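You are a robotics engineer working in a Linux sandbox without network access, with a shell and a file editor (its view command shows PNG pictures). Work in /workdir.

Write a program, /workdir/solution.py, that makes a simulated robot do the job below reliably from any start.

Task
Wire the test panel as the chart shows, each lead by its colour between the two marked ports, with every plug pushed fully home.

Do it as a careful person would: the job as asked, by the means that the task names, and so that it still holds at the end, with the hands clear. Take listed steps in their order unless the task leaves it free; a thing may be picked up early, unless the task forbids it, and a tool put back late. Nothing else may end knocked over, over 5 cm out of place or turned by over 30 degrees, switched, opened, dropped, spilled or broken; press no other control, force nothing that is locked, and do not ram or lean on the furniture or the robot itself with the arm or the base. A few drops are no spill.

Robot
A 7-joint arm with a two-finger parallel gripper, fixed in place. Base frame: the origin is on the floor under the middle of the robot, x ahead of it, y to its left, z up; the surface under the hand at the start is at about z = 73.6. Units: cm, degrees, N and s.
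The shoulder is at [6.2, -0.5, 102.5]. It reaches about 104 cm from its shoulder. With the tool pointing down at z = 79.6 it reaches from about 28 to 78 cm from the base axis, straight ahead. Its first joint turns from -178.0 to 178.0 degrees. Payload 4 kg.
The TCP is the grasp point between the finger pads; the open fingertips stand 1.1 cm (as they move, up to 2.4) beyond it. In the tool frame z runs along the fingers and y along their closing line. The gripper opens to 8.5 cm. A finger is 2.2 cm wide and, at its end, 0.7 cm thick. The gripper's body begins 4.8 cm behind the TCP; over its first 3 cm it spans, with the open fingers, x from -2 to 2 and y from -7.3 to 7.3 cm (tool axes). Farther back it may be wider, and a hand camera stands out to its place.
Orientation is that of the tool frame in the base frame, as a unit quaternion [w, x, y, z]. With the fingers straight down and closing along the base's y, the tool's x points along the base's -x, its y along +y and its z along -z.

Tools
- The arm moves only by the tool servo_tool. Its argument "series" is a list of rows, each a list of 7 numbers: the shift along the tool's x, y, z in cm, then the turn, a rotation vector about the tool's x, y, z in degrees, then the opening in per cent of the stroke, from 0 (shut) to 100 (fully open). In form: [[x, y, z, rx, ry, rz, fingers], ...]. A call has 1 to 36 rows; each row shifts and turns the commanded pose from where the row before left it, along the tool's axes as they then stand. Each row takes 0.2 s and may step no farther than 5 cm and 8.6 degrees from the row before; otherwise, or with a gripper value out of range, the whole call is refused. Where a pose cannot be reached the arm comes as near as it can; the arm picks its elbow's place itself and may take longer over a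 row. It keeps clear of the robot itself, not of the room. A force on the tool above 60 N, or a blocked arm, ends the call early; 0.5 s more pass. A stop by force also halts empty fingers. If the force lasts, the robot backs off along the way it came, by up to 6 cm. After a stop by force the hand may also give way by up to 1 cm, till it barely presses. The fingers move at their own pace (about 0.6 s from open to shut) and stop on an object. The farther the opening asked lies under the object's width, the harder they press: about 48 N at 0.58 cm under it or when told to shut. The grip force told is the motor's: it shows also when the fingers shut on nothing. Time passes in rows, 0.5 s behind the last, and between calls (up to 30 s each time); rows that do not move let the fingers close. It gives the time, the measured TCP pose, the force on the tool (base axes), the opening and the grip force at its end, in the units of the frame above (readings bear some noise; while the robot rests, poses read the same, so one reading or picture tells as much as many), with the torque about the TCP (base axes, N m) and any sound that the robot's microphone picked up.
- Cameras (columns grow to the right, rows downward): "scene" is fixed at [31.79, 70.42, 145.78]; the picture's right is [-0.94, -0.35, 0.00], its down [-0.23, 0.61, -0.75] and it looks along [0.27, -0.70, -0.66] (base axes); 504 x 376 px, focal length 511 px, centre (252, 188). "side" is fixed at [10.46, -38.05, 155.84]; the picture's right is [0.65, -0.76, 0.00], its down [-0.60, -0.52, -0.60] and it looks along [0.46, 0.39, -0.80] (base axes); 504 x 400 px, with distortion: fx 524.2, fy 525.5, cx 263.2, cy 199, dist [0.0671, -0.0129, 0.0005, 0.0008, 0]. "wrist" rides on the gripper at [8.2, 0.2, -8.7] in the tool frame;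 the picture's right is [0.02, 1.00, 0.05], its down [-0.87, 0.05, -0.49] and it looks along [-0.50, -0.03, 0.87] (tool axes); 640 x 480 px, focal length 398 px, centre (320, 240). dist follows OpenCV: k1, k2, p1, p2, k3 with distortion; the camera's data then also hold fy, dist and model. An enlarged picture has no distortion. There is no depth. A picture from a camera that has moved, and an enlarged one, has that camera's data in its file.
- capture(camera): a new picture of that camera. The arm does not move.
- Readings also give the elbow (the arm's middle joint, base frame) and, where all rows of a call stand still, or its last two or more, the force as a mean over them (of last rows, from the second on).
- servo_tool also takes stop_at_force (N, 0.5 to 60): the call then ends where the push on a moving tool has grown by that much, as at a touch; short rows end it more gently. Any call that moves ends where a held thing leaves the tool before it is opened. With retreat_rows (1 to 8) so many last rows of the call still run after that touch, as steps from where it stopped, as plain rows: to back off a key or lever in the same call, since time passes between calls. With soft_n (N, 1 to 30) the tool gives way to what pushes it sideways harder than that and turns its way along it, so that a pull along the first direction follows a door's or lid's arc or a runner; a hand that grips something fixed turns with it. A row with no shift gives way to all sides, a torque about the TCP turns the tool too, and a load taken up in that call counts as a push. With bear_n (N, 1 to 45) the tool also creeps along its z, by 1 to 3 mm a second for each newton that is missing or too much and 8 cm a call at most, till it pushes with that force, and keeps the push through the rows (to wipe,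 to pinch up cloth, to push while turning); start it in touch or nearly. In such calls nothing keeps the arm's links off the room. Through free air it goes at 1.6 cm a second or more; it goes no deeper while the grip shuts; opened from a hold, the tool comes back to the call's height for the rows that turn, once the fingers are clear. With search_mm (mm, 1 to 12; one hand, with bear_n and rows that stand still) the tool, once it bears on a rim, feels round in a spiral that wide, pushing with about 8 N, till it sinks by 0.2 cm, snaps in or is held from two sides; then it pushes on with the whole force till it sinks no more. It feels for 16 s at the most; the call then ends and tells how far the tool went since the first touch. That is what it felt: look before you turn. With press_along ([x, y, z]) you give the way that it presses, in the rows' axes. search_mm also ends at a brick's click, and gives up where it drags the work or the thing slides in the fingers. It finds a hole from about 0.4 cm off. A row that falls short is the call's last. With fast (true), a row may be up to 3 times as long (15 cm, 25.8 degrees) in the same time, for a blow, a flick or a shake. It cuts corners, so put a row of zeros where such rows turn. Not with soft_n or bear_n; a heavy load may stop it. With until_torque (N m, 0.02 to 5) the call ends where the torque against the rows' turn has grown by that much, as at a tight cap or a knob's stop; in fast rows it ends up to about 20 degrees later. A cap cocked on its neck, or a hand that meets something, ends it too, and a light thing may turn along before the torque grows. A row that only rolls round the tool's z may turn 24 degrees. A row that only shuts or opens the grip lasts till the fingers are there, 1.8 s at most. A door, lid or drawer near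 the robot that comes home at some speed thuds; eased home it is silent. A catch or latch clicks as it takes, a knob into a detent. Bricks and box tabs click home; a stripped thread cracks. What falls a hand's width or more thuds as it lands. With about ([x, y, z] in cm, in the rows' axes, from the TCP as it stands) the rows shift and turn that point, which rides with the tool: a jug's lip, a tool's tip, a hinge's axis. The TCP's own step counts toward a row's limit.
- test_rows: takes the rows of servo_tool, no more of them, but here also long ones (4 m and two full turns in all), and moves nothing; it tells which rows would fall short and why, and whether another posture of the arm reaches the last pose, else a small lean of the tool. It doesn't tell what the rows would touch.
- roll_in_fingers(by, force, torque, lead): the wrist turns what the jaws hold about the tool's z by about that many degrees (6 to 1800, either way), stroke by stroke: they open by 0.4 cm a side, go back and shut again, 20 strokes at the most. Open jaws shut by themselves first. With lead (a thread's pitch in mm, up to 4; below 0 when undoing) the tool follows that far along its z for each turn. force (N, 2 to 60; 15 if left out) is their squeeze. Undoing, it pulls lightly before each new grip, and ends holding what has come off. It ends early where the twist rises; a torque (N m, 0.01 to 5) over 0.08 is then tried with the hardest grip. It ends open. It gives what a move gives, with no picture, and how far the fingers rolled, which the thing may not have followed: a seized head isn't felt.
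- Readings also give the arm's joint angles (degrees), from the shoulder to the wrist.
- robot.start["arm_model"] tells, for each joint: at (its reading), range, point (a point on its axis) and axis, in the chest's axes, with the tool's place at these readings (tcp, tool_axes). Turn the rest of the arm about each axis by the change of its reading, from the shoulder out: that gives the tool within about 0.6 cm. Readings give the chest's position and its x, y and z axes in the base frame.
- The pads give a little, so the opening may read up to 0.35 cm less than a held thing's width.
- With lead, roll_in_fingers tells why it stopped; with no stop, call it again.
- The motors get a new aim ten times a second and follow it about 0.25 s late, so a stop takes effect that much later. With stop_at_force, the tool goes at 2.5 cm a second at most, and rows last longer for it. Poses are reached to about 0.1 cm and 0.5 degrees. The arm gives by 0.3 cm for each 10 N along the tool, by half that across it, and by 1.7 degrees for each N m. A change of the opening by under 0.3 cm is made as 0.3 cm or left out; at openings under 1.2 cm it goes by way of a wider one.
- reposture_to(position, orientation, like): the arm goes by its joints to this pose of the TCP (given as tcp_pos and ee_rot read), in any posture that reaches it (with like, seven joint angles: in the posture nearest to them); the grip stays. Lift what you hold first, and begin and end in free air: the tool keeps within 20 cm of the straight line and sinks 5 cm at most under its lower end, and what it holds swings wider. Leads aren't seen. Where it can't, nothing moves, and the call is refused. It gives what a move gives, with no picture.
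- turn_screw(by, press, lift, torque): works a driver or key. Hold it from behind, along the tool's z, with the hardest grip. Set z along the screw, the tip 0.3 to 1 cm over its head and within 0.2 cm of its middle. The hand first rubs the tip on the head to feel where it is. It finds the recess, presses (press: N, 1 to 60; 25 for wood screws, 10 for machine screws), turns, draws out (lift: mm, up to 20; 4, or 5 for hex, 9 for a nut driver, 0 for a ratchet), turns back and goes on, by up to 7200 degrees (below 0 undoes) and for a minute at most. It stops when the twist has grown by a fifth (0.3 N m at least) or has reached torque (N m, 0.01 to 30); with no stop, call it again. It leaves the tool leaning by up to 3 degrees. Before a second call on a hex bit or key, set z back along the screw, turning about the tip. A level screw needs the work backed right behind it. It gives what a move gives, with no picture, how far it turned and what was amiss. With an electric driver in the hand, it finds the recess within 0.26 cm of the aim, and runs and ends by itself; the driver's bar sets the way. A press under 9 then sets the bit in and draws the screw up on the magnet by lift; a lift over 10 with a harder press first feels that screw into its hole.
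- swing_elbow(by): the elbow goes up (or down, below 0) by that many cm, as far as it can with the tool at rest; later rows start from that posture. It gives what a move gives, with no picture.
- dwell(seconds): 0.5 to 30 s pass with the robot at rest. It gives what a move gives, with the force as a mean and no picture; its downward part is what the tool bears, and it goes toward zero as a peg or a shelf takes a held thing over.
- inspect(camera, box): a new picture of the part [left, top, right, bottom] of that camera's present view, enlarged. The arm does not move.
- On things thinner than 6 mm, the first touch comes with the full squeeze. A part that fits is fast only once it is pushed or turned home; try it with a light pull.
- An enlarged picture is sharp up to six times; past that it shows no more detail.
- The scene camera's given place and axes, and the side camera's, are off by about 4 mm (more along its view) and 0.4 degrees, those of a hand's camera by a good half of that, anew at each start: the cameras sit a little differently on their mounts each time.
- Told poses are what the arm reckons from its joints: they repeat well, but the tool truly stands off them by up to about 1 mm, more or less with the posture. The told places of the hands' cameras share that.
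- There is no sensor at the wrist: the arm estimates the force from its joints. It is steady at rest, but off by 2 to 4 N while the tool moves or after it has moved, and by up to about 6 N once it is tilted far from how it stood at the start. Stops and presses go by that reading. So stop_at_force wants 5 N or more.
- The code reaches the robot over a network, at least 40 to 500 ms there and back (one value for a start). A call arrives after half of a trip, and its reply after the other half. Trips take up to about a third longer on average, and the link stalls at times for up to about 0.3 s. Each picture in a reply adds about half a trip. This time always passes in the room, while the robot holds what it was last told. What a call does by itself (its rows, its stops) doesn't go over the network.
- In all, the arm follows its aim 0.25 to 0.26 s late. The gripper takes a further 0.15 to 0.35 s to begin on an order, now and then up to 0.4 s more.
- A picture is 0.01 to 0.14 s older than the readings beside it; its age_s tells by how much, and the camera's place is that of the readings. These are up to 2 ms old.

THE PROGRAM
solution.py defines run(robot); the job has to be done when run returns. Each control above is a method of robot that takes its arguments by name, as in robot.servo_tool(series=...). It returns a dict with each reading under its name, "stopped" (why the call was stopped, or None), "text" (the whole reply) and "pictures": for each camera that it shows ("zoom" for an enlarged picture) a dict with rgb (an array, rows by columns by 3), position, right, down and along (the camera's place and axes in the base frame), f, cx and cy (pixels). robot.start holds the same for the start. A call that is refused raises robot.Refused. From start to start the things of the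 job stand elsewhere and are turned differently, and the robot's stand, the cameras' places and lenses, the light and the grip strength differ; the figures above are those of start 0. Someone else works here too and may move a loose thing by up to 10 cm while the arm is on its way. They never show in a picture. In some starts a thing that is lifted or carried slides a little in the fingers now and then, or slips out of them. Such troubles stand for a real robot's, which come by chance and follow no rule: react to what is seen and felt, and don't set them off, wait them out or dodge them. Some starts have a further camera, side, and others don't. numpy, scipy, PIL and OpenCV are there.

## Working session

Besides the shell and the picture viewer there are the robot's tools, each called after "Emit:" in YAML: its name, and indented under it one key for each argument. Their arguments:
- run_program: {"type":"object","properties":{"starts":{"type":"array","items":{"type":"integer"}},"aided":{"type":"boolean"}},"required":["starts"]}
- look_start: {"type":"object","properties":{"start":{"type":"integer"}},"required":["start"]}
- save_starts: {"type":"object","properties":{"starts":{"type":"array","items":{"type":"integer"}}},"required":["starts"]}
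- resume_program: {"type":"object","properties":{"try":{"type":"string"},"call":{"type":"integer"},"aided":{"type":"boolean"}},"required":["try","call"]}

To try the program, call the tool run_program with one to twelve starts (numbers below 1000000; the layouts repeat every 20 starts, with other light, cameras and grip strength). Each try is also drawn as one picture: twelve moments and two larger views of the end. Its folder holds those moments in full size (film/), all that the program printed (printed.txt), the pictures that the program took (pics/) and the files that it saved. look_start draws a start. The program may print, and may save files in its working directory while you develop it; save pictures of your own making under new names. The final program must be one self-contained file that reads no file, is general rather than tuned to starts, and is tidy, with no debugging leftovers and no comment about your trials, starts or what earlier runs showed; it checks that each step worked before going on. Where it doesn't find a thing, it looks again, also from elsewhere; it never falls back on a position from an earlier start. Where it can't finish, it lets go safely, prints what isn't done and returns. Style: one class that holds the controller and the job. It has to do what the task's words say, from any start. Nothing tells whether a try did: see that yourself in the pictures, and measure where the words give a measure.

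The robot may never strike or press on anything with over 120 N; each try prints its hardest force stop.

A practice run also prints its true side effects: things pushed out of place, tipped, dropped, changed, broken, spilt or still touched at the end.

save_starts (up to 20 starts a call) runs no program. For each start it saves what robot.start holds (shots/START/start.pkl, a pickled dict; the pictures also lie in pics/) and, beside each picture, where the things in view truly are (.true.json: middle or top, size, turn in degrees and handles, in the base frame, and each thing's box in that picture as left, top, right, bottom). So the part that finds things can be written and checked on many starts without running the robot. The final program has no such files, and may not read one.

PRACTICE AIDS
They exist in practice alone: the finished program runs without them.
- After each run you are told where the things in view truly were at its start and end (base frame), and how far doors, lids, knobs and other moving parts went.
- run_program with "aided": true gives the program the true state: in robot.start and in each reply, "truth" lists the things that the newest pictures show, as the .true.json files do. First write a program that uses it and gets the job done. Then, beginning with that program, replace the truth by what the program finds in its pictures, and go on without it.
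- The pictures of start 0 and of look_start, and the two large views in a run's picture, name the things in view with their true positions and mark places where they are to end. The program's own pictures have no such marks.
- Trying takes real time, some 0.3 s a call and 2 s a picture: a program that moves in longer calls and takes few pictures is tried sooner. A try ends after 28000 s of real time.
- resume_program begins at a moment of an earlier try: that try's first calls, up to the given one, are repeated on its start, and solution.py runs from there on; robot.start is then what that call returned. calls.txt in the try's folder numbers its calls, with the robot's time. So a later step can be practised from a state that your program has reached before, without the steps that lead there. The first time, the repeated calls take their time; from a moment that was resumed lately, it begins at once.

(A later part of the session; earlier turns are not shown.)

```bash
cd /workdir && cat dev/c_panel.py
```

```text
    # ------------------------------------------------------------------ the panel

    def from_panel(self, points):
        return self.origin + self.scale * np.asarray(points, float) @ turn("z", self.heading).T

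    def to_panel(self, points):
        return (points - self.origin) @ turn("z", self.heading) / self.scale

    def port(self, index):
        return self.from_panel([0.0, PORT_Y[index], PORT_Z])

    @staticmethod
    def box_colours(rgb):
        """How much each pixel looks like each of the coloured boxes."""
        logs = log_colour(rgb, 1.0)
        chroma = logs[..., [0, 2]] - logs[..., 1:2]
        strength = np.linalg.norm(chroma, axis=-1) + 1e-6
        return {name: ramp(strength, 0.15, 0.28) * ramp(chroma @ np.float32(hue) / strength, 0.85, 0.95)
                for name, hue in BOX_HUES.items()}

    def spot_panel(self, views):
        """Sets the panel's rough place from its coloured boxes; gives how well they match, up to 1."""
        points, owners = [], []
        for name, (right, left, top) in BOXES.items():
            for y in np.linspace(right + 1.2, left - 1.2, 5 if name == "teal" else 3):
                points += [(0.0, y, 2.7), (0.0, y, top - 1.0), (3.0, y, top), (8.5, y, top), (-4.0, y, 0.0)]
                owners += [name] * 4 + [None]
        points += [(x, y, z) for x, z in ((0.0, 4.0), (4.0, 7.0)) for y in (14.0, 19.0, -34.0)]
        owners += [None] * 6
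        weights = np.array([[1.0 if owner == name else -0.7 for name in BOXES] for owner in owners], np.float32)
        points = np.array(points) * self.scale
        maps = [cv2.GaussianBlur(np.dstack(list(self.box_colours(view["rgb"]).values())), (0, 0), 2.0)
                for view in views]

        def best_of(xs, ys, headings):
            origins = np.array([(x, y, self.origin[2]) for x in xs for y in ys if 40 < np.hypot(x, y) < 95])
            scores = np.zeros((len(headings), len(origins)))
            for row, heading in enumerate(headings):
                placed = origins[:, None] + points @ turn("z", heading).T
                for view, colours in zip(views, maps):
                    scores[row] += (sample(colours, project(view, placed)) * weights).sum((1, 2))
            row, column = np.unravel_index(scores.argmax(), scores.shape)
            return origins[column], float(headings[row]), scores.max() / (weights > 0).sum()

        origin, heading, _ = best_of(np.arange(-10, 95, 2.5), np.arange(-90, 90, 2.5), np.arange(-100, 101, 8))
        near = np.arange(-3.0, 3.1, 0.5)
        self.origin, self.heading, match = best_of(origin[0] + near, origin[1] + near, heading + 2.5 * near)
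        return match

    def face_picture(self, view, middle, half):
        """A part of the panel's front as seen square on; what is hidden is not a number."""
        ys, zs = (centre + FACE_CELL * np.arange(-count, count + 1) for centre, count in zip(middle, half))
        y, z = np.meshgrid(ys, zs)
        shade = np.where(self.clear_of_fingers(view), view["rgb"][..., :2].mean(-1), np.nan).astype(np.float32)
        return sample(shade, project(view, self.from_panel(np.dstack([0 * y, y, z]))), np.nan)

    def find_marks(self, view, patterns, middle, slack, floor):
        """Where the patterns show on the panel's front, within the slack of the middle; best first."""
        rows, columns = (size // 2 for size in patterns[0].shape)
        play = np.round(np.divide(slack, FACE_CELL) * np.ones(2)).astype(int)
        shade = self.face_picture(view, middle, play + [columns, rows])
        hidden = ndimage.maximum_filter(np.isnan(shade), patterns[0].shape)[rows:-rows, columns:-columns]
        scores = [cv2.matchTemplate(np.nan_to_num(shade), pattern, cv2.TM_CCOEFF_NORMED) for pattern in patterns]
        score = np.where(hidden, -1.0, np.max(scores, axis=0))
        marks = []
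        for row, column in peaks(score, floor, 21):
            if 0 < row < score.shape[0] - 1 and 0 < column < score.shape[1] - 1:
                lines = np.array([score[row, column - 1:column + 2], score[row - 1:row + 2, column]])
                if lines.min() > 0:
                    fine = 0.5 * (lines[:, 0] - lines[:, 2]) / (lines @ [1.0, -2.0, 1.0] - 1e-9)
                    place = middle + FACE_CELL * ([column, row] - play + fine)
                    marks.append({"place": place, "pixel": project(view, self.from_panel([0.0, *place])),
                                  "score": score[row, column]})
        return marks

    def port_patterns(self, view):
        """A port's hole and rings, for both sizes of hole and for dark and light paint."""
        radius = np.hypot(*np.mgrid[-19:20, -19:20]) * FACE_CELL
        blur = max(0.8, 0.7 * np.linalg.norm(self.origin - view["eye"]) / view["f"] / FACE_CELL)
        rings = [np.select([radius < hole, radius < hole + 0.07, radius < 0.44, radius < 0.64],
                           [0.0, 1.6, paint, 1.0], paint) for hole, paint in ((0.21, 0.35), (0.31, 0.25), (0.21, 1.1))]
        return [cv2.GaussianBlur(ring.astype(np.float32), (0, 0), blur) for ring in rings]

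    def middle_ports(self, view):
        """Sightings of the row of four evenly spaced ports, for a panel that is known only roughly."""
        marks = self.find_marks(view, self.port_patterns(view), (0.0, PORT_Z), (13.0, 4.5), 0.55)[:20]
        best, best_score = [], 0.0
        for row in itertools.combinations(sorted(marks, key=lambda mark: -mark["place"][0]), 4):
            steps = -np.diff([mark["place"] for mark in row], axis=0)
            score = sum(mark["score"] for mark in row)
            if np.ptp(steps, axis=0).max() < 0.35 and np.abs(steps - [4.6, 0.0]).max() < 0.9 and score > best_score:
                best, best_score = row, score
        return [(view, (0.0, y, PORT_Z), mark["pixel"]) for y, mark in zip(PORT_Y[2:], best)]

    def sight_marks(self, view, slack):
        """Sightings of the empty ports and of the labels: the view, the place on the panel and the pixel."""
        rings = self.port_patterns(view)
        sought = [(rings, y, PORT_Z) for index, y in enumerate(PORT_Y) if index not in self.plugged and slack < 1.5]
        sought += [([label], PORT_Y[index], LABEL_Z) for index, label in self.labels.items()]
        return [(view, (0.0, y, z), mark["pixel"]) for patterns, y, z in sought
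                for mark in self.find_marks(view, patterns, (y, z), slack, 0.7)[:1]]

    def fit_panel(self, sightings, spread):
        """Fits the panel's origin, heading and scale and the camera's mounting; gives the typical miss in cm."""
        first = np.r_[self.origin, self.heading, self.scale, self.mount_error]
        spread = np.r_[spread[:5], [spread[5]] * 6] + 1e-4

        def errors(values):
            self.origin, self.heading, self.scale, self.mount_error = values[:3], values[3], values[4], values[5:]
            misses = []
            for view, mark, pixel in sightings:
                point = self.from_panel(mark)
                misses.append((project(self.corrected(view, self.mount_error), point) - pixel)
                              * np.linalg.norm(point - view["eye"]) / view["f"])
            return np.r_[np.ravel(misses) / 0.04, (values - first) / spread]

        fit = least_squares(errors, first, loss="soft_l1", x_scale=spread)
        return 0.04 * np.percentile(np.abs(errors(fit.x)[:-len(first)]), 75)

    def survey_panel(self):
        """Finds the ports from several sides, which also calibrates the hand camera, and notes their labels."""
        self.labels = {}
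        middle = self.from_panel([0.0, 0.0, PORT_Z])
        views = [self.look_at(middle, (self.heading + swing, 0.0, 25.0), 30.0) for swing in (-15.0, 25.0)]
        sightings = [sighting for view in views for sighting in self.middle_ports(view)]
        if len(sightings) < 8 or self.fit_panel(sightings, [5.0, 5.0, 2.0, 10.0, 0.1, 0.0]) > 0.3:
            return False
        for y, swing, roll, pitch, distance in ((17, 20, 0, 28, 26), (0, 75, -35, 0, 24), (-4, 10, 0, 0, 21),
                                                (0, -50, 25, 0, 24), (-17, -5, 0, 28, 26), (0, 10, 0, 35, 26)):
            target = self.from_panel([0.0, y, PORT_Z])
            views.append(self.look_at(target, (self.heading + swing, roll, pitch), distance))
        for slack in (1.0, 0.4):
            sightings = [sighting for view in views for sighting in self.sight_marks(view, slack)]
            miss = self.fit_panel(sightings, [5.0, 5.0, 2.0, 10.0, 0.1, 0.3])
            views = [self.corrected(view, self.mount_error) for view in views]
        inward = turn("z", self.heading)[:, 0]
        for index, y in enumerate(PORT_Y):
            lines = [self.port(index) - view["eye"] for view in views]
            for best in np.argsort([-(line @ inward) / (line @ line) for line in lines]):
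                label = self.face_picture(views[best], (y, LABEL_Z), (50, 18))
                if not np.isnan(label).any():
                    self.labels[index] = label
                    break
        print('survey', len(sightings), miss, self.origin, self.heading, self.scale, self.mount_error)  # DBG
        return miss < 0.12 and len({mark for _, mark, _ in sightings}) >= 6

    def find_panel(self):
        views = [self.make_view(picture, False) for name, picture in self.robot.start["pictures"].items()
                 if name != "wrist"]
        match = self.spot_panel([self.lens, *views])
        self.take_posture()
        for _ in range(3):
            if match > 0.5 and self.survey_panel():
                return True
            self.origin[2], self.scale, self.mount_error = TABLE_Z, 1.0, np.zeros(6)
            match = self.search_panel()
        return False

    def search_panel(self):
        """Looks round for the panel's coloured boxes."""
        views, azimuth = [], bearing(self.lens["tcp"])
        for heading in (azimuth + 45.0, azimuth + 10.0, azimuth - 25.0):
            self.travel(turn("z", heading) @ [45.0, 0.0, self.origin[2] + 36.0], (heading, 0.0, 20.0))
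            views.append(self.look())
        views.append(self.make_view(self.robot.capture(camera="scene")["pictures"]["scene"], False))
        return self.spot_panel(views)

    def track_panel(self, view):
        """Follows the panel, which stands loose, by its ports and labels. False if it is not about where it was."""
        before = self.origin, self.heading
        for slacks in ((0.5,), (3.5, 0.5)):
            for slack in slacks:
                sightings = self.sight_marks(view, slack)
                found = len(sightings) >= 2 and self.fit_panel(sightings, [1.0, 1.0, 0.03, 2.0, 0.0, 0.0]) < 0.1
                if not found:
                    break
            print('track', slacks, len(sightings), found, self.origin - before[0], self.heading - before[1])  # DBG
            if found:
                return True
            self.origin, self.heading = before
        return False

    def find_panel_again(self):
        for _ in range(2):
            self.search_panel()
            middle = self.from_panel([0.0, 0.0, PORT_Z])
            if all(self.track_panel(self.look_at(middle, (self.heading + swing, 0.0, 25.0), distance))
                   for swing, distance in ((0.0, 36.0), (15.0, 28.0))):
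                return True
        return False

    # ------------------------------------------------------------------ the chart

    def chart_colours(self, view):
        """The colours of the lines that leave the chart's row of boxes, from left to right."""
        rgb = view["rgb"].astype(np.float32)
        beyond = np.ones(rgb.shape[:2], np.uint8)
        corners = self.from_panel(list(itertools.product((-6.0, 11.5), (-31.0, 31.0), (0.0, 9.0))))
        cv2.fillConvexPoly(beyond, cv2.convexHull(project(view, corners).astype(np.int32)), 0)
        middles, edge = {}, []
        for name, likeness in self.box_colours(rgb).items():
            mask = cv2.morphologyEx((likeness > 0.3) * beyond, cv2.MORPH_CLOSE, disc(4))
            blobs, count = ndimage.label(cv2.morphologyEx(mask, cv2.MORPH_OPEN, disc(9)))
            if not count:
                return []
            box = blobs == 1 + np.bincount(blobs.ravel())[1:].argmax()
            columns = np.flatnonzero(box.any(0))
            middles[name] = columns.mean()
            edge += [(column, box[:, column].argmax()) for column in columns[8:-8]]
        columns, rows = np.transpose(edge)
        slope, row = least_squares(lambda line: np.polyval(line, columns) - rows, [0.0, np.median(rows)],
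                                   loss="soft_l1").x
        span = middles["teal"] - middles["orange"]
        if not 40.0 < middles["teal"] - middles["green"] < span:
            return []
        # The hand camera sees the chart upside down.
        columns = np.arange(middles["teal"] + 1.14 * span, middles["teal"] - 1.14 * span, -0.5)
        pixels = np.column_stack([columns, slope * columns + row])
        strip = np.mean([sample(rgb, pixels - [0.0, share * span]) for share in (0.05, 0.06, 0.07)], axis=0)
        strip /= ndimage.median_filter(strip, (int(span), 1), mode="reflect") + 1.0
        lines, _ = ndimage.label(ndimage.binary_closing(strip.min(1) < 0.82, np.ones(int(0.15 * span))))
        colours = []
        for (line,) in ndimage.find_objects(lines):
            third = (line.stop - line.start) // 3
            red, green, blue = strip[line.start + third:line.stop - third].mean(0)
            if third > 0.02 * span:
                colours.append("red" if red > green + 0.2 else "blue" if blue > red + 0.2
                               else "white" if green > 0.6 else "black")
        return colours

    def read_chart(self):
        for y, swing, distance in ((0, 0, 42), (-8, 0, 44), (8, 0, 44), (0, 12, 50), (0, -12, 50), (0, 0, 36)):
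            view = self.look_at(self.from_panel([22.0, y, 15.5]), (self.heading + swing, 0.0, 40.0), distance)
            self.wiring = self.chart_colours(view)
            print('chart', self.wiring)  # DBG
            if sorted(self.wiring) == sorted(2 * COLOURS):
                return True
        return False
```

```bash
cd /workdir && cat dev/e_plugs.py
```

```text
    # ------------------------------------------------------------------ seeing the leads

    @staticmethod
    def clear_of_fingers(view):
        """A mask that is 0 where the gripper hides the picture."""
        mask = np.ones(view["rgb"].shape[:2], np.float32)
        inner, tip = view["gap"] / 2 - 0.2, finger_reach(view["gap"]) + 0.2
        section = [(1.3, inner, tip), (1.3, inner + 1.4, tip), (1.6, inner, tip - 4.0), (2.2, 8.5, -6.0), (2.2, inner, -6.0)]
        for side in (-1, 1):
            corners = np.array([(end * x, side * y, z) for x, y, z in section for end in (-1, 1)])
            pixels = project(view, view["tcp"] + corners @ view["tool"].T)
            cv2.fillConvexPoly(mask, cv2.convexHull(np.clip(pixels, -2e4, 2e4).astype(np.int32)), 0.0)
        return mask

    def table_map(self, view, middle, extent, cell):
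        """The table as from straight above, and how much each cell of it looks like each lead."""
        xs, ys = (np.arange(-half, half, cell) for half in extent)
        axes = turn("z", self.heading)[:, :2]
        corner = np.r_[middle[:2], self.origin[2] + BODY_RADIUS * self.scale] + axes @ [xs[0], ys[0]]
        cells = corner + np.dstack(np.meshgrid(xs - xs[0], ys - ys[0])) @ axes.T
        pixels, local = project(view, cells), self.to_panel(cells)
        seen = sample(self.clear_of_fingers(view), pixels) > 0.99
        seen &= (local[..., 0] < -0.7) | (np.abs(local[..., 1]) > 34.0)
        logs = np.log(sample(view["rgb"].astype(np.float32), pixels) + 8.0)
        logs = (logs - (np.median(logs[seen], axis=0) if seen.any() else 0.0)) * seen[..., None]
        logs = cv2.GaussianBlur(logs, (0, 0), 0.6)
        light = logs.mean(-1)
        ground = cv2.medianBlur(np.clip(light * 80 + 160, 0, 255).astype(np.uint8), 2 * int(2.8 / cell) + 1)
        light = light - (ground.astype(np.float32) - 160) / 80
        red = ramp(logs[..., 0] - logs[..., 1], 0.2, 0.55)
        blue = ramp(logs[..., 2] - logs[..., 0], 0.2, 0.55)
        grey = 1.0 - np.maximum(red, blue)
        return {"corner": corner, "axes": axes, "cell": cell, "view": view, "seen": seen.astype(np.float32),
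                "red": red, "blue": blue,
                "white": ramp(light, 0.12, 0.32) * grey, "black": ramp(-light, 0.22, 0.52) * grey}

    @staticmethod
    def map_cells(table, points):
        return (points - table["corner"]) @ table["axes"] / table["cell"]

    def outline(self, pose, eye):
        """Points on a plug's outline as seen from the eye, and the outline's outward directions there.

        A pose is the middle of the body, then the heading and the rise of the pin, in degrees.
        """
        axis = plug_axis(pose)
        towards = unit(eye - pose[:3])
        side = unit(np.cross(axis, towards))
        facing = np.cross(side, axis) * np.sign(-towards @ axis)
        profile = [(t, BODY_RADIUS) for t in np.linspace(-1.05, 1.15, 8)]
        profile += [(t, 0.41 + 0.135 * (t + BODY_HALF)) for t in (-1.65, -1.83, -2.0, -2.18)]
        profile += [(t, 0.2) for t in (-2.6, -2.9)]
        points = [t * axis + sign * radius * side for t, radius in profile for sign in (-1, 1)]
        runs = [sign * axis for _ in profile for sign in (-1, 1)]
        for end, shares in ((1, (-0.8, -0.65, -0.5, 0.5, 0.65, 0.8)), (-1, (-0.82, 0.82))):
            for share in shares:
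                depth = np.sqrt(1 - share ** 2)
                points.append(end * BODY_HALF * axis + BODY_RADIUS * (share * side + end * depth * facing))
                runs.append(share * facing - end * depth * side)
        return pose[:3] + self.scale * np.array(points), np.array(runs)

    def outline_edges(self, pose, view, colour, slack):
        """For each point of the outline: the nearby edge in the picture, its normal, and its contrast."""
        points, runs = self.outline(pose, view["eye"])
        pixels = project(view, points)
        normals = unit(project(view, points + 0.01 * runs) - pixels)[:, ::-1] * [-1, 1]
        per_cm = view["f"] / np.linalg.norm(pose[:3] - view["eye"])
        step = max(0.5, per_cm / 70)
        count = int(max(slack * per_cm, 1.5) / step)
        offsets = np.arange(-count - 3, count + 4) * step
        strip = sample(view["rgb"], pixels[:, None] + offsets[:, None] * normals[:, None]).astype(float)
        level = ndimage.gaussian_filter1d(strip @ CONTRAST[colour], 1.0, axis=1)
        drop = (level[:, :-4] - level[:, 4:]) / (strip.mean((1, 2))[:, None] + 15.0)
        offsets = offsets[2:-2]
        best = 1 + (drop * (1 - 0.5 * (offsets / offsets[-1]) ** 2))[:, 1:-1].argmax(1)
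        before, at, after = (drop[np.arange(len(best)), best + k] for k in (-1, 0, 1))
        fine = np.clip(0.5 * (before - after) / np.minimum(before - 2 * at + after, -1e-6), -1, 1)
        return pixels + (offsets[best] + step * fine)[:, None] * normals, normals, ramp(at, 0.04, 0.2), per_cm

    def fit_plug(self, pose, views, colour, spread, slacks=(0.4, 0.25, 0.12)):
        """Fits a plug to its edges, within the spread of the given pose. Gives the share of the outline found."""
        first, values = np.r_[pose, 0.0], np.r_[pose, 0.0]
        spread = np.r_[spread, 0.03]
        for slack in slacks:
            edges = [self.outline_edges(values, view, colour, slack) for view in views]
            weights = np.concatenate([edge[2] for edge in edges])

            def misses(trial):
                return np.concatenate([
                    (((project(view, self.outline(trial, view["eye"])[0]) - pixels) * normals).sum(1) / per_cm
                     + trial[5]) / (0.01 + 0.3 / per_cm)
                    for view, (pixels, normals, _, per_cm) in zip(views, edges)])

            errors, shift = misses(values), np.zeros(6)
            slopes = np.column_stack([(misses(values + 1e-3 * row) - errors) / 1e-3 for row in np.eye(6)])
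            for softness in (4.0, 2.0, 1.0, 1.0):
                trust = weights / (1 + ((errors + slopes @ shift) / softness) ** 2)
                shift = np.linalg.solve(slopes.T * trust @ slopes + np.diag(spread ** -2.0),
                                        (first - values) / spread ** 2 - slopes.T * trust @ errors)
            values = values + shift
        return values[:5], float(np.mean(weights * ramp(np.abs(misses(values)), 3.0, 1.5)))

    def find_plugs(self, table, colour, floor=0.55):
        """The plugs of that colour that lie on the map, the surest first."""
        cell = 0.17
        solid = table[colour]
        if colour == "black":  # its gloss leaves a light stripe along the body
            solid = cv2.morphologyEx(solid, cv2.MORPH_CLOSE, disc(0.3 / table["cell"]))
        look = cv2.resize(solid, None, fx=table["cell"] / cell, fy=table["cell"] / cell, interpolation=cv2.INTER_AREA)
        ys, xs = np.mgrid[-22:23, -22:23] * cell / self.scale
        angles, scores = np.arange(0, 360, 10), []
        for angle in np.radians(angles):
            t, r = xs * np.cos(angle) + ys * np.sin(angle), np.abs(ys * np.cos(angle) - xs * np.sin(angle))
            parts = ((0.8, (np.abs(t) < 1.25) & (r < 0.6)), (0.2, (np.abs(t + 2.2) < 0.9) & (r < 0.22)),
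                     (-0.4, (np.abs(t) < 1.3) & (np.abs(r - 1.0) < 0.25)),
                     (-0.2, (np.abs(t - 1.75) < 0.35) & (np.abs(r - 0.5) < 0.25)),
                     (-0.2, (np.abs(t + 1.9) < 0.45) & (np.abs(r - 0.7) < 0.22)))
            kernel = sum(weight * part / part.sum() for weight, part in parts)
            scores.append(cv2.filter2D(look, -1, kernel.astype(np.float32)))
        scores = np.array(scores)
        found = []
        for row, column in peaks(scores.max(0), 0.42, 7)[:7]:
            place = table["corner"] + table["axes"] @ ((np.array([column, row]) + 0.5) * cell - table["cell"] / 2)
            for flip in (0, 180):
                guess = np.r_[place, self.heading + angles[scores[:, row, column].argmax()] + flip, 0.0]
                pose, support = self.fit_plug(guess, [table["view"]], colour, [1.0, 1.0, 0.03, 20.0, 1.0])
                body = pose[:3] + np.mgrid[-1:1:7j, -0.45:0.45:5j, 0:0:1j].reshape(3, -1).T @ turn("z", pose[3]).T
                filled = sample(solid, self.map_cells(table, body)).mean()
                found.append({"pose": pose, "colour": colour, "support": support * ramp(filled, 0.3, 0.7)})
        return self.distinct([plug for plug in found if plug["support"] > floor])

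    def trace_cord(self, table, plug, length):
        """Follows the cord away from a plug, under other cords too: points and their headings towards the plug."""
        own = table[plug["colour"]]
        middle = cv2.GaussianBlur(own, (0, 0), 0.15 / table["cell"])
        covered = np.max([table[colour] for colour in COLOURS], axis=0)
        step, bends = 0.5, np.arange(-18.0, 19.0, 3.0)
        tail = plug["pose"][:3] + plug_axis(plug["pose"]) * TAIL * self.scale
        paths, scores = np.r_[tail, plug["pose"][3]][None, None], np.zeros(1)
        for _ in range(int(length / step)):
            headings = paths[:, -1, 3:] + bends
            ahead = np.dstack([np.cos(np.radians(headings)), np.sin(np.radians(headings)), 0 * headings])
            points = paths[:, -1:, :3] - step * ahead
            cells = self.map_cells(table, points)
            totals = scores[:, None] + np.maximum(sample(middle, cells), 0.4 * sample(covered, cells))
            totals -= (bends / 40.0) ** 2
            best = np.unravel_index(np.argsort(-totals, axis=None)[:60], totals.shape)
            paths = np.concatenate([paths[best[0]], np.c_[points[best], headings[best]][:, None]], axis=1)
            scores = totals[best]
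        cells = self.map_cells(table, paths[0, :, :3])
        lost = np.cumsum(sample(covered, cells) < 0.3) > 2
        return paths[0][~lost & (sample(own, cells) > 0.5)]

    def clutter(self, table, plug=None, cord=()):
        """What lies on the map besides that plug and that piece of its cord."""
        black = cv2.morphologyEx(table["black"], cv2.MORPH_OPEN, disc(0.13 / table["cell"]))
        things = ramp(np.max([table["red"], table["blue"], table["white"], black], axis=0), 0.5, 0.9)
        things = np.maximum(things, 0.3 * (1.0 - table["seen"]))
        if plug:
            tip = BODY_HALF + PIN_LENGTH[plug["colour"]]
            profile = ((tip + 0.2, 0.5), (1.5, 0.5), (1.5, 0.85), (-1.5, 0.85), (-1.5, 0.65), (TAIL - 0.4, 0.45))
            rim = [(t, side * radius, 0.0) for side in (1, -1) for t, radius in profile[::side]]
            rim = plug["pose"][:3] + self.scale * np.array(rim) @ turn("ZY", plug["pose"][3:5] * [1, -1]).T
            rim = on_plane(table["view"], project(table["view"], rim), table["corner"], UP)
            cv2.fillPoly(things, [np.int32(np.round(self.map_cells(table, rim)))], 0.0)
        if len(cord):
            cv2.polylines(things, [np.int32(np.round(self.map_cells(table, cord[:, :3])))], False, 0.0,
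                          int(0.85 / table["cell"]))
        return things

    def scan_table(self, colours, near_y):
        """Looks over the table, from one place after another, until the loose plugs of these colours are seen."""
        spots = sorted((-26.0, -10.0, 6.0, 22.0), key=lambda y: abs(y - near_y))
        spots = [(-17.0, y, 0.0) for y in spots] + [(-9.0, y, 10.0) for y in spots]
        spots += [(-34.0, y, 0.0) for y in (-12.0, 14.0, -36.0)] + [(-14.0, y, 0.0) for y in (-42.0, 38.0)]
        missing = {colour: len(self.open_ports(colour)) for colour in colours}
        plugs = []
        for count, (x, y, pitch) in enumerate(spots):
            target = self.from_panel([x, y, 0.0])
            view = self.look_at(target, (self.heading, 0.0, pitch - 13.0), 38.0)
            table = self.table_map(view, self.from_panel([x - 4.0, y, 0.0]), (24.0, 35.0), 0.1)
            plugs += [dict(plug, table=table) for colour in colours for plug in self.find_plugs(table, colour)]
            plugs = self.distinct([plug for plug in plugs if not self.in_a_port(plug, plug["table"]["view"])])
            sure = [plug["colour"] for plug in plugs if plug["support"] > 0.75]
            if all(sure.count(colour) >= missing[colour] for colour in colours) or (sure and count >= 2):
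                break
        print('scan', [(p['colour'], self.to_panel(p['pose'][:3])[:2].round(1), round(p['pose'][3]), round(p['support'], 2)) for p in plugs])  # DBG
        return [plug for colour in colours
                for plug in [plug for plug in plugs if plug["colour"] == colour][:missing[colour]]]

    @staticmethod
    def distinct(plugs):
        kept = []
        for plug in sorted(plugs, key=lambda plug: -plug["support"]):
            if not any(other["colour"] == plug["colour"] and same_plug(other["pose"], plug["pose"]) for other in kept):
                kept.append(plug)
        return kept

    def in_a_port(self, plug, view):
        """Whether a plug taken to lie on the table is one that sits in a port."""
        x, y, _ = self.to_panel(on_plane(view, project(view, plug["pose"][:3]), self.port(0), UP))
        return any(np.hypot(x + BODY_HALF, y - PORT_Y[index]) < 1.5 for index in self.plugged)

    def examine(self, plug):
        """Measures a plug from close by, from the side and from above. None if it is not there."""
        place, colour = plug["pose"][:3], plug["colour"]
        heading = self.wrist_heading(plug["pose"][3], place)
        above, attitude = self.viewpoint(place, (heading, 0.0, -12.0), 23.0)
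        sideways = turn("z", heading)[:, 1] * 10.0
        self.travel(min(above + sideways, above - sideways, key=lambda aside: self.reach(aside, attitude)), attitude)
        views = [self.look()]
        self.move(above, attitude)
        views.append(self.look())
        table = self.table_map(views[1], place, (18.0, 18.0), 0.06)
        found = [other for other in self.find_plugs(table, colour, 0.35)
                 if np.linalg.norm(other["pose"][:3] - place) < 3.0 and not self.in_a_port(other, views[1])]
        for other in sorted(found, key=lambda other: np.linalg.norm(other["pose"][:3] - place) - 3 * other["support"]):
            sight = views[1]["eye"] - other["pose"][:3]
            fits = [self.fit_plug(other["pose"] + np.r_[sight * lift / sight[2], 0.0, 0.0], views, colour,
                                  [0.5, 0.5, 0.4, 8.0, 10.0], (0.35, 0.2, 0.1, 0.1)) for lift in (0.0, 0.6, 1.3, 2.2)]
            pose, support = max(fits, key=lambda fit: fit[1])
            print('examine', colour, pose, support, 'height', pose[2] - self.origin[2] - BODY_RADIUS * self.scale, self.true_error(pose, colour))  # DBG
            if support > 0.55:
                return {"pose": pose, "colour": colour, "support": support, "table": table}
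        return None
```

```bash
cd /workdir && cat dev/f_grip.py dev/g_plugin.py dev/dbg.py dev/full.py
```

```text
    # ------------------------------------------------------------------ taking a plug

    def hand_fits(self, place, attitude, opening):
        """Whether the arm reaches that pose with the gripper and its camera clear of the panel."""
        tip, half = finger_reach(opening), opening / 2
        section = np.array([(1.1, half + 0.7, tip), (1.1, half + 1.4, 1.0), (1.9, half + 3.2, -2.4), (2.0, 6.6, -6.2)])
        edge = np.concatenate([np.linspace(low, high, 6) for low, high in zip(section, section[1:])])
        camera = self.camera_place + list(itertools.product((-2.5, 2.5), (-2.5, 2.5), (2.0,)))
        hull = np.concatenate([edge * [end, side, 1] for end in (-1, 1) for side in (-1, 1)] + [camera])
        x, y, z = self.to_panel(place + hull @ tool_axes(attitude).T).T
        top = np.where((np.abs(y) < 10.5) | (x > 3.5), 9.0, 7.4)
        touches = (x > np.where(z < 2.0, -0.6, -0.35)) & (x < 12.5) & (np.abs(y) < 30.5) & (z < top)
        return not touches.any() and self.reach(place, attitude) < FULL_REACH

    def plan_grips(self, table, things, point, heading, rise, radius, cost):
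        """Ways to set the fingers down either side of a round thing, each with a cost for what is in their way."""
        axes = turn("z", heading)
        across = np.arange(0.0, 2.2, 0.06)
        grid = np.stack(np.meshgrid(np.arange(-1.2, 1.21, 0.06), radius + across, [0.0]), -1)[:, :, 0]
        plays, costs = [], []
        for side in (1, -1):
            area = sample(things, self.map_cells(table, point + grid * [1, side, 1] @ axes.T), 0.3).sum(1) * 0.06 ** 2
            options = {play: bias + 2.0 * area[np.abs(across - play - 0.35) < 0.45].sum()
                       + area[across < play - 0.1].sum() for play, bias in ((0.5, 0.0), (0.25, 0.08), (1.0, 0.05))}
            plays.append(min(options, key=options.get))
            costs.append(min(options.values()))
        attitude = np.array([self.wrist_heading(heading, point), 0.0, np.clip(rise, -20.0, 20.0)])
        lowest = self.origin[2] + 0.08 + 1.1 * abs(np.sin(np.radians(attitude[2])))
        depth = np.clip(point[2] - lowest, 0.1, 0.8)
        place = point + axes[:, 1] * (plays[0] - plays[1]) / 2 - tool_axes(attitude)[:, 2] * (2.4 - depth)
        opening = 2 * radius + sum(plays)
        cost += sum(costs) + 0.7 * sum(np.linalg.norm(point - failed) < 0.7 for failed in self.failed_grips)
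        grip = {"place": place, "attitude": attitude, "opening": opening, "cost": cost, "point": point,
                "width": 2 * radius}
        return [grip] if self.hand_fits(place, attitude, opening) else []

    def plug_grips(self, plug, spots, flip=0.0):
        """Grips on a plug, at spots given as (distance along it, radius there, cost)."""
        pose, things = plug["pose"], self.clutter(plug["table"], plug)
        return [grip for along, radius, cost in spots for grip in self.plan_grips(
            plug["table"], things, pose[:3] + along * self.scale * plug_axis(pose), pose[3] + flip,
            pose[4] * np.cos(np.radians(flip)), radius * self.scale, cost)]

    def working_grip(self, plug):
        """The best grip from which the plug can be pushed home, if there is one."""
        spots = ((-0.5, BODY_RADIUS, 0.0), (-0.2, BODY_RADIUS, 0.12), (-0.8, BODY_RADIUS, 0.05), (-1.15, BODY_RADIUS, 0.2))
        return min(self.plug_grips(plug, spots), key=lambda grip: grip["cost"], default=None)

    def shifting_grip(self, plug):
        """The best grip of any kind, on the body, the pin or the cord, to lay the plug somewhere else."""
        spots = [(along, BODY_RADIUS, 0.0) for along in (-1.6, -0.8, 0.0, 0.8, 1.6)]
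        spots.append((BODY_HALF + 1.35 / self.scale, 0.25, 0.4))
        grips = self.plug_grips(plug, spots) + self.plug_grips(plug, spots, 180.0)
        table = plug["table"]
        cord = self.trace_cord(table, plug, 18.0)
        for index in range(2, len(cord) - 2):
            things = self.clutter(table, plug, cord[max(index - 4, 0):index + 5])
            point = on_plane(table["view"], project(table["view"], cord[index, :3] * [1, 1, 0] + UP * table["corner"][2]),
                             self.origin + 0.2 * UP, UP)
            for flip in (0.0, 180.0):
                grips += self.plan_grips(table, things, point, cord[index, 3] + flip, 0.0, 0.3, 0.2 + 0.015 * index)
        return min(grips, key=lambda grip: grip["cost"] + abs(grip["attitude"][0] - self.attitude[0]) / 2000,
                   default=None)

    def close_on(self, grip):
        """Sets the fingers down and shuts them. False, with the hand raised again, if they hold something else."""
        place, attitude = grip["place"], grip["attitude"]
        self.opening = grip["opening"]
        high = place + UP * 9.0
        if self.move(place + UP * 5.5, attitude, via=[(high, attitude)], step=2.5):
            if self.move(place + UP * 1.7, attitude, stop_at_force=9.0):
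                self.settle(place + UP * 1.7, attitude, 0.12)
                self.move(place, attitude, step=0.3, stop_at_force=7.0)
        short = self.tcp[2] - place[2]
        print('grip', {k: v for k, v in grip.items()}, 'short', short)  # DBG
        if short < 0.42:
            if self.stopped:
                self.move(self.tcp + 0.08 * UP)
            self.set_fingers(0.0)
            if self.gap > 0.12 and abs(self.gap - grip["width"]) < (0.2 if grip["width"] > 1.0 else 0.45):
                return True
        self.failed_grips.append(grip["point"])
        self.let_go(grip["opening"])
        return False

    def let_go(self, opening=2.5):
        """Opens the fingers a little and draws them back along themselves."""
        self.set_fingers(max(opening, self.gap + 0.4))
        back = -self.axes[:, 2]
        self.move(self.tcp + back * 3.0, step=1.0)
        inward = unit((self.shoulder - self.tcp) * [1, 1, 0])
        rise = max(self.origin[2] + SAFE_HEIGHT - self.tcp[2], 1.0)
        self.move(self.tcp + UP * rise + inward * 2.0, step=2.5)
        self.opening = WIDE_OPEN

    def free_spot(self, table, place, colour):
        """A bare piece of table near that place, which does not stretch a lead that is plugged at its other end."""
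        bare = (self.clutter(table) < 0.5).astype(np.uint8)
        room = cv2.distanceTransform(bare, cv2.DIST_L2, 3) * table["cell"] * (0.5 + 0.5 * table["seen"])
        shifts = np.array([turn("z", angle)[:, 0] * length for angle in range(0, 360, 15) for length in range(5, 14)])
        spots = place + shifts
        x = self.to_panel(spots)[:, 0]
        costs = 0.12 * np.linalg.norm(shifts, axis=1) - np.minimum(sample(room, self.map_cells(table, spots)), 4.5)
        costs += np.maximum(x + 13.0, 0.0) + np.maximum(-32.0 - x, 0.0)
        costs += np.maximum(np.linalg.norm((spots - self.shoulder)[:, :2], axis=1) - 64.0, 0.0)
        for index in self.plugged:
            if self.wiring[index] == colour:
                anchor = self.from_panel([-5.0, PORT_Y[index], 0.0])
                allowed = max(np.linalg.norm(place - anchor) - 1.0, 17.0)
                costs += 3.0 * np.maximum(np.linalg.norm(spots - anchor, axis=1) - allowed, 0.0)
        return spots[costs.argmin()]

    def shift_plug(self, plug, grip):
        """Lays a plug that is hard to get at on a bare piece of table."""
        shift = self.free_spot(plug["table"], plug["pose"][:3], plug["colour"]) - plug["pose"][:3]
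        print('shift', shift)  # DBG
        if self.close_on(grip):
            start = self.tcp
            self.move(start + shift + UP * 4.5, via=[(start + UP * 4.5, self.attitude)], step=1.5)
            self.move(start + shift + UP * 0.3, stop_at_force=7.0)
            self.let_go()

    # ------------------------------------------------------------------ plugging in

    def holding(self):
        return abs(self.gap - 2 * BODY_RADIUS * self.scale) < 0.25

    def home_pose(self, index, held):
        """The hand's pose with the held plug fully home. The hand rolls about the plug to reach a far port.

        held is the plug's middle along the tool's x and z, and the rise of its pin against the tool.
        """
        body = self.from_panel([-BODY_HALF, PORT_Y[index], PORT_Z])
        side = np.sign(wrap(bearing(body - self.shoulder) - self.heading))
        for roll in range(0, 38, 2):
            attitude = np.array([self.heading, side * roll, -held[2]])
            place = body - tool_axes(attitude) @ [held[0], 0.0, held[1]]
            if self.reach(place, attitude) < EASY_REACH + roll / 20:
                break
        return place, attitude

    def held_pose(self, held):
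        axis = self.axes @ [-np.cos(np.radians(held[2])), 0.0, -np.sin(np.radians(held[2]))]
        return np.r_[self.tcp + self.axes @ [held[0], 0.0, held[1]], bearing(axis), np.degrees(np.arcsin(axis[2]))]

    def check_held(self, held, colour):
        view = self.enlarge(self.tcp + self.axes @ [held[0] - 0.5, 0.0, held[1]], 7.5)
        print('held', colour, view['n'], held, self.true_error(self.held_pose(held), colour))  # DBG
        return held

    def carry(self, index, held):
        """Lifts the plug over the other leads and brings it before its port, facing the panel."""
        home, attitude = self.home_pose(index, held)
        back = -turn("z", self.heading)[:, 0]
        level = self.origin[2] + 11.5
        goal = (home + 8.0 * back) * [1, 1, 0] + UP * level
        clear = back * max(self.to_panel(self.tcp)[0] + 11.0, 0.0)
        lifted = self.tcp * [1, 1, 0] + UP * level + clear
        via = [(self.tcp + UP * 2.5, self.attitude), (lifted + 2.0 * unit(goal - lifted), self.attitude)]
        if len(self.open_ports(self.wiring[index])) == 2:
            via.append((goal + 9.0 * back, attitude))  # so the loose end trails well away from the panel
        return self.move(goal, attitude + [0.0, 0.0, 22.0], via=via, step=1.8) and self.holding()

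    def push_home(self, index, held):
        colour = self.wiring[index]
        home, attitude = self.home_pose(index, held)
        inward = turn("z", self.heading)[:, 0]
        pin = PIN_LENGTH[colour] * self.scale
        self.snapped = False
        for offset in (0.0, 0.2, -0.2):
            start = home - inward * (pin + 0.4) + offset * tool_axes(attitude)[:, 2]
            self.move(start, attitude, step=0.5)
            self.settle(start, attitude, 0.08)
            self.move(self.tcp + inward * (pin + 0.4), step=0.15, stop_at_force=7.0)
            print('  rel', (self.tcp - home) @ turn('z', self.heading), pin)  # DBG
            if not self.holding():
                return False
            if (home - self.tcp) @ inward < pin - 0.3:
                break
        else:
            return False
        for _ in range(14):
            was_snapped = self.snapped
            self.servo([[*(0.2 * inward @ self.axes), 0, 0, 0], np.zeros(6), np.zeros(6)])
            print('  push', colour, index, (self.tcp - home) @ turn('z', self.heading), round(-self.force @ inward, 1), self.snapped)  # DBG
            if was_snapped or (self.tcp - home) @ inward > 0.6 or -self.force @ inward > 42 or not self.holding():
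                break
        self.move(self.tcp - inward * np.clip(-self.force @ inward / 25.0, 0.0, 1.0), step=0.3)
        return True

    def put_down(self):
        """Lays whatever the fingers hold on the table before the panel."""
        if self.gap > 0.12:
            x, y, _ = self.to_panel(self.tcp)
            place = self.from_panel([min(x, -10.0), y, 0.0])
            place -= unit((place - self.shoulder) * [1, 1, 0]) * max(self.reach(place, (0, 0, 0)) - 66.0, 0.0)
            self.move(place + UP * 8.0, (self.attitude[0], 0.0, 0.0), step=1.5,
                      via=[(self.tcp - turn("z", self.heading)[:, 0] * 3.0, self.attitude)])
            self.move(place + UP * 2.7, stop_at_force=7.0)
        self.let_go()

    def gap_at_port(self, index):
        """How far the plug in that port stands out from fully home, in cm; None if there is no plug."""
        view = self.look_at(self.port(index), (self.heading, 0.0, 12.0), 22.0)
        self.track_panel(view)
        fits = [self.fit_plug(np.r_[self.from_panel([-BODY_HALF - out, PORT_Y[index], PORT_Z]), self.heading, 0.0],
                              [view], self.wiring[index], [0.5, 0.5, 0.01, 4.0, 0.5]) for out in (0.0, 0.5, 1.0)]
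        pose, support = max(fits, key=lambda fit: fit[1])
        gap = -(self.to_panel(pose[:3])[0] + BODY_HALF) * self.scale
        print('gap', index, self.wiring[index], round(gap, 3), round(support, 2), self.snapped, self.true_error(pose, self.wiring[index]))  # DBG
        return gap if support > 0.35 else None

    def plug_in(self, plug, grip):
        colour = plug["colour"]
        ports = self.open_ports(colour)
        index = min(ports, key=lambda port: abs(PORT_Y[port]))
        if not self.close_on(grip):
            return
        x, _, z = (plug["pose"][:3] - self.tcp) @ self.axes
        held = np.array([x, z, plug["pose"][4] - self.attitude[2]])
        if not self.carry(index, held):
            print('LOST')  # DBG
            return self.put_down()
        if not self.track_panel(self.look()):
            self.put_down()
            self.find_panel_again()
            return
        home, attitude = self.home_pose(index, held)
        inward = turn("z", self.heading)[:, 0]
        self.move(home - 8.0 * inward + UP * 1.5, attitude, step=1.5)
        held = self.check_held(held, colour)
        self.move(home - inward * (PIN_LENGTH[colour] * self.scale + 1.0), attitude, step=1.2)
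        held = self.check_held(held, colour)
        if not self.holding() or not self.push_home(index, held):
            print('MISSED')  # DBG
            return self.put_down()
        self.let_go()
        self.plugged.add(index)
        if self.gap_at_port(index) is None and not self.snapped:
            self.plugged.discard(index)

    # ------------------------------------------------------------------ the job

    def open_ports(self, colour):
        return [index for index, wanted in enumerate(self.wiring) if wanted == colour and index not in self.plugged]

    def next_plug(self):
        begun = [colour for colour in COLOURS if len(self.open_ports(colour)) == 1]
        colours = begun or [colour for colour in COLOURS if self.open_ports(colour)]
        plugs = self.scan_table(colours, -10.0)

        def effort(plug):
            grip = self.working_grip(plug)
            table = plug["table"]
            pieces, _ = ndimage.label(table[plug["colour"]] + (1 - table["seen"]) > 0.5)
            ends = {int(sample(ndimage.maximum_filter(pieces, 7).astype(np.float32), np.round(self.map_cells(table, other["pose"][:3]))))
                    for other in plugs if other["colour"] == plug["colour"]}
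            cost = min(grip["cost"], 1.5) if grip else 1.5
            return cost + 0.25 * COLOURS.index(plug["colour"]) + 1.0 * len(ends) + 3.0 * max(0.85 - plug["support"], 0)

        print('efforts', [round(effort(p), 2) for p in plugs])  # DBG
        return min(plugs, key=effort, default=None)

    def run(self):
        if not self.find_panel() or not self.read_chart():
            print("Not done")
            return
        for _ in range(24):
            if len(self.plugged) == 8:
                break
            print('=== round', _, sorted(self.plugged), 'call', self.robot.calls)  # DBG
            plug = self.next_plug()
            if not plug:
                break
            plug = self.examine(plug)
            if not plug:
                continue
            grip = self.working_grip(plug)
            if not grip or grip["cost"] > 0.6:
                other = self.shifting_grip(plug)
                if other and (not grip or other["cost"] + 0.4 < grip["cost"]):
                    self.shift_plug(plug, other)
                    continue
            if grip:
                self.plug_in(plug, grip)
        print('END', sorted(self.plugged), 'rounds', _)  # DBG
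        self.look_at(self.from_panel([-8, 0, 0]), (self.heading, 0, 10), 42)


import pickle as _pk, time as _tm
np.set_printoptions(precision=3, suppress=True, linewidth=200, legacy='1.25')
_log=open('log.txt','w',buffering=1); _print=print
def print(*a): _print(*a,file=_log)
class Dbg(PanelWiring):
    nv = 0
    truth = None
    def read(self, reply):
        PanelWiring.read(self, reply); self.reply = reply
        extra = [l for l in reply['text'].split('\n') if not l.startswith(('clock','tcp_pos','ee_rot','contact_f','torque','finger_gap','grip_f','joint','elbow','chest'))]
        print('  . t%.1f' % reply['clock'], self.tcp, self.attitude.round(1), 'F', self.force, 'gap', self.gap, reply['grip_force'], 'J', self.joints.round().astype(int), (self.stopped or '')[:60], [e[:150] for e in extra if not e.startswith(('mean force','stopped in'))] or '')
    def make_view(self, picture, on_hand=True):
        v = PanelWiring.make_view(self, picture, on_hand); v['n'] = self.nv
        w = dict(v); w['png'] = cv2.imencode('.png', w.pop('rgb'))[1]
        w['state'] = {k: x for k, x in self.__dict__.items() if k in ('origin','heading','scale','mount_error','attitude','opening','plugged','wiring','table','finger_tip')}
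        w['truth'] = self.robot.truth
        _pk.dump(w, open('v%03d.pkl' % self.nv, 'wb')); print('  view', self.nv, 'call', self.robot.calls); self.nv += 1
        return v
    def true_error(self, pose, colour):
        L=[x for x in (self.robot.truth or []) if x['name']==colour+' patch plug']
        if not L: return None
        c=pose[:3]+plug_axis(pose)*(PIN_LENGTH[colour]-1)/2*self.scale
        x=min(L,key=lambda x:np.linalg.norm(c-x['centre']))
        return 'TRUE', np.r_[(c-x['centre'])@turn('z',pose[3]),(pose[3]-x['yaw'])%180-90,pose[4],x['tilt']-90].round(2)
class Tap:
    def __init__(s, r): s.r = r; s.start = r.start; s.Refused = r.Refused; s.truth = r.start.get('truth'); s.calls = 0
    def __getattr__(s, k):
        f = getattr(s.r, k)
        def g(**kw):
            s.calls += 1
            o = f(**kw)
            if o.get('truth') and o.get('pictures'): s.truth = o['truth']
            return o
        return g
def run(robot):
    t=_tm.time()
    Dbg(Tap(robot)).run()
    print('real',_tm.time()-t)
```

Emit:
run_program:
  starts: [9,3,0]
  aided: true

```text
start 9: the program ran to its end; ended at 1348 s after 700 calls; force stops 0; side effects: none; picture: runs/008_start9/film.png
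truly, at the start (base frame, cm): black patch lead middle [42.6, 1.5, 74.3]; black patch plug middle [43.2, 15.4, 74.6], turned 163.0 degrees; black patch plug middle [46.1, 12.5, 74.6], turned -149.0 degrees; white patch lead middle [63.9, 4.7, 74.4]; white patch plug middle [55.8, 8.7, 74.6], turned 34.0 degrees; white patch plug middle [59.7, 14.3, 74.6], turned -120.0 degrees; red patch lead middle [57.9, 26.8, 75.0]; red patch plug middle [48.3, 22.4, 74.6], turned -102.0 degrees; red patch plug middle [49.4, 30.3, 74.6], turned -76.0 degrees; blue patch lead middle [36.9, -2.5, 74.4]; blue patch plug middle [39.2, 11.0, 74.6], turned 167.0 degrees; blue patch plug middle [43.2, 10.4, 74.6], turned 168.0 degrees
truly, at the end (base frame, cm): black patch lead middle [53.7, 9.9, 74.6]; black patch plug middle [42.4, 15.6, 74.7], turned -155.0 degrees; black patch plug middle [60.8, 22.7, 74.6], turned -95.0 degrees; white patch lead middle [63.8, 4.9, 74.4]; white patch plug middle [55.3, 9.1, 74.7], turned 45.0 degrees; white patch plug middle [59.5, 14.2, 74.7], turned -122.0 degrees; red patch lead middle [61.5, 8.0, 76.3]; red patch plug middle [68.7, 12.4, 78.1], turned 84.0 degrees; red patch plug middle [67.9, 3.1, 78.1], turned 79.0 degrees; blue patch lead middle [48.3, 19.1, 74.6]; blue patch plug middle [60.6, 17.0, 74.7], turned 90.0 degrees; blue patch plug middle [59.2, 18.6, 74.8], turned 124.0 degrees; test panel middle [76.4, 18.8, 78.4], turned -95.0 degrees

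start 3: the program ran to its end; ended at 1178 s after 618 calls; force stops 0; side effects: none; picture: runs/008_start3/film.png
truly, at the start (base frame, cm): black patch lead middle [60.7, 10.2, 75.2]; black patch plug middle [53.4, 21.8, 75.6], turned -157.0 degrees; black patch plug middle [57.1, 23.4, 75.6], turned -157.0 degrees; white patch lead middle [56.6, 6.7, 76.1]; white patch plug middle [51.2, 15.8, 75.6], turned 172.0 degrees; white patch plug middle [63.3, 15.2, 75.6], turned 160.0 degrees; red patch lead middle [48.3, 29.9, 75.8]; red patch plug middle [41.0, 21.9, 75.6], turned -62.0 degrees; red patch plug middle [39.9, 30.0, 75.6], turned -38.0 degrees; blue patch lead middle [38.4, 3.8, 75.4]; blue patch plug middle [34.3, 17.1, 75.6], turned -163.0 degrees; blue patch plug middle [39.6, 16.9, 75.6], turned 171.0 degrees
truly, at the end (base frame, cm): black patch lead middle [60.7, 10.4, 75.2]; black patch plug middle [53.3, 21.8, 75.6], turned -154.0 degrees; black patch plug middle [56.8, 23.7, 75.7], turned -174.0 degrees; white patch lead middle [48.4, 43.9, 76.8]; white patch plug middle [61.0, 42.3, 78.8], turned 99.0 degrees; white patch plug middle [51.0, 48.7, 75.6], turned -95.0 degrees; red patch lead middle [48.5, 29.7, 75.7]; red patch plug middle [41.0, 21.9, 75.6], turned -62.0 degrees; red patch plug middle [39.8, 30.1, 75.6], turned -42.0 degrees; blue patch lead middle [38.4, 3.8, 75.4]; blue patch plug middle [34.3, 17.1, 75.6], turned -163.0 degrees; blue patch plug middle [39.6, 16.9, 75.6], turned 171.0 degrees; test panel middle [69.0, 37.0, 79.1], turned -79.0 degrees

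start 0: the program ran to its end; ended at 958 s after 610 calls; force stops 0; side effects: none; picture: runs/008_start0/film.png
truly, at the start (base frame, cm): black patch lead middle [57.7, -6.9, 74.1]; black patch plug middle [51.7, 5.2, 74.3], turned 11.0 degrees; black patch plug middle [58.7, 5.1, 74.3], turned -21.0 degrees; white patch lead middle [54.5, -16.1, 74.0]; white patch plug middle [52.7, -6.0, 74.3], turned -166.0 degrees; white patch plug middle [61.5, -8.7, 74.3], turned 146.0 degrees; red patch lead middle [55.2, 14.8, 74.0]; red patch plug middle [46.7, 20.1, 74.3], turned -132.0 degrees; red patch plug middle [49.2, 21.6, 74.3], turned -130.0 degrees; blue patch lead middle [38.2, -9.6, 73.9]; blue patch plug middle [36.1, 6.1, 74.3], turned 171.0 degrees; blue patch plug middle [45.9, 1.9, 74.3], turned 173.0 degrees; test panel middle [74.6, 11.2, 78.1], turned -96.0 degrees; wiring chart middle [92.4, 5.3, 86.0], turned -100.0 degrees
truly, at the end (base frame, cm): black patch lead middle [56.3, -5.7, 74.0]; black patch plug middle [53.0, 6.4, 74.3], turned -12.0 degrees; black patch plug middle [58.8, 7.2, 74.3], turned -26.0 degrees; white patch lead middle [52.1, 9.7, 74.3]; white patch plug middle [59.6, 19.8, 74.5], turned 127.0 degrees; white patch plug middle [58.3, -3.6, 74.3], turned 35.0 degrees; red patch lead middle [55.1, 14.7, 74.0]; red patch plug middle [46.8, 20.0, 74.3], turned -135.0 degrees; red patch plug middle [49.2, 21.7, 74.4], turned -134.0 degrees; blue patch lead middle [49.2, -0.6, 74.8]; blue patch plug middle [49.1, -6.0, 74.5], turned -160.0 degrees; blue patch plug middle [67.2, 9.5, 77.8], turned 84.0 degrees; test panel middle [74.6, 11.2, 78.1], turned -96.0 degrees
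```

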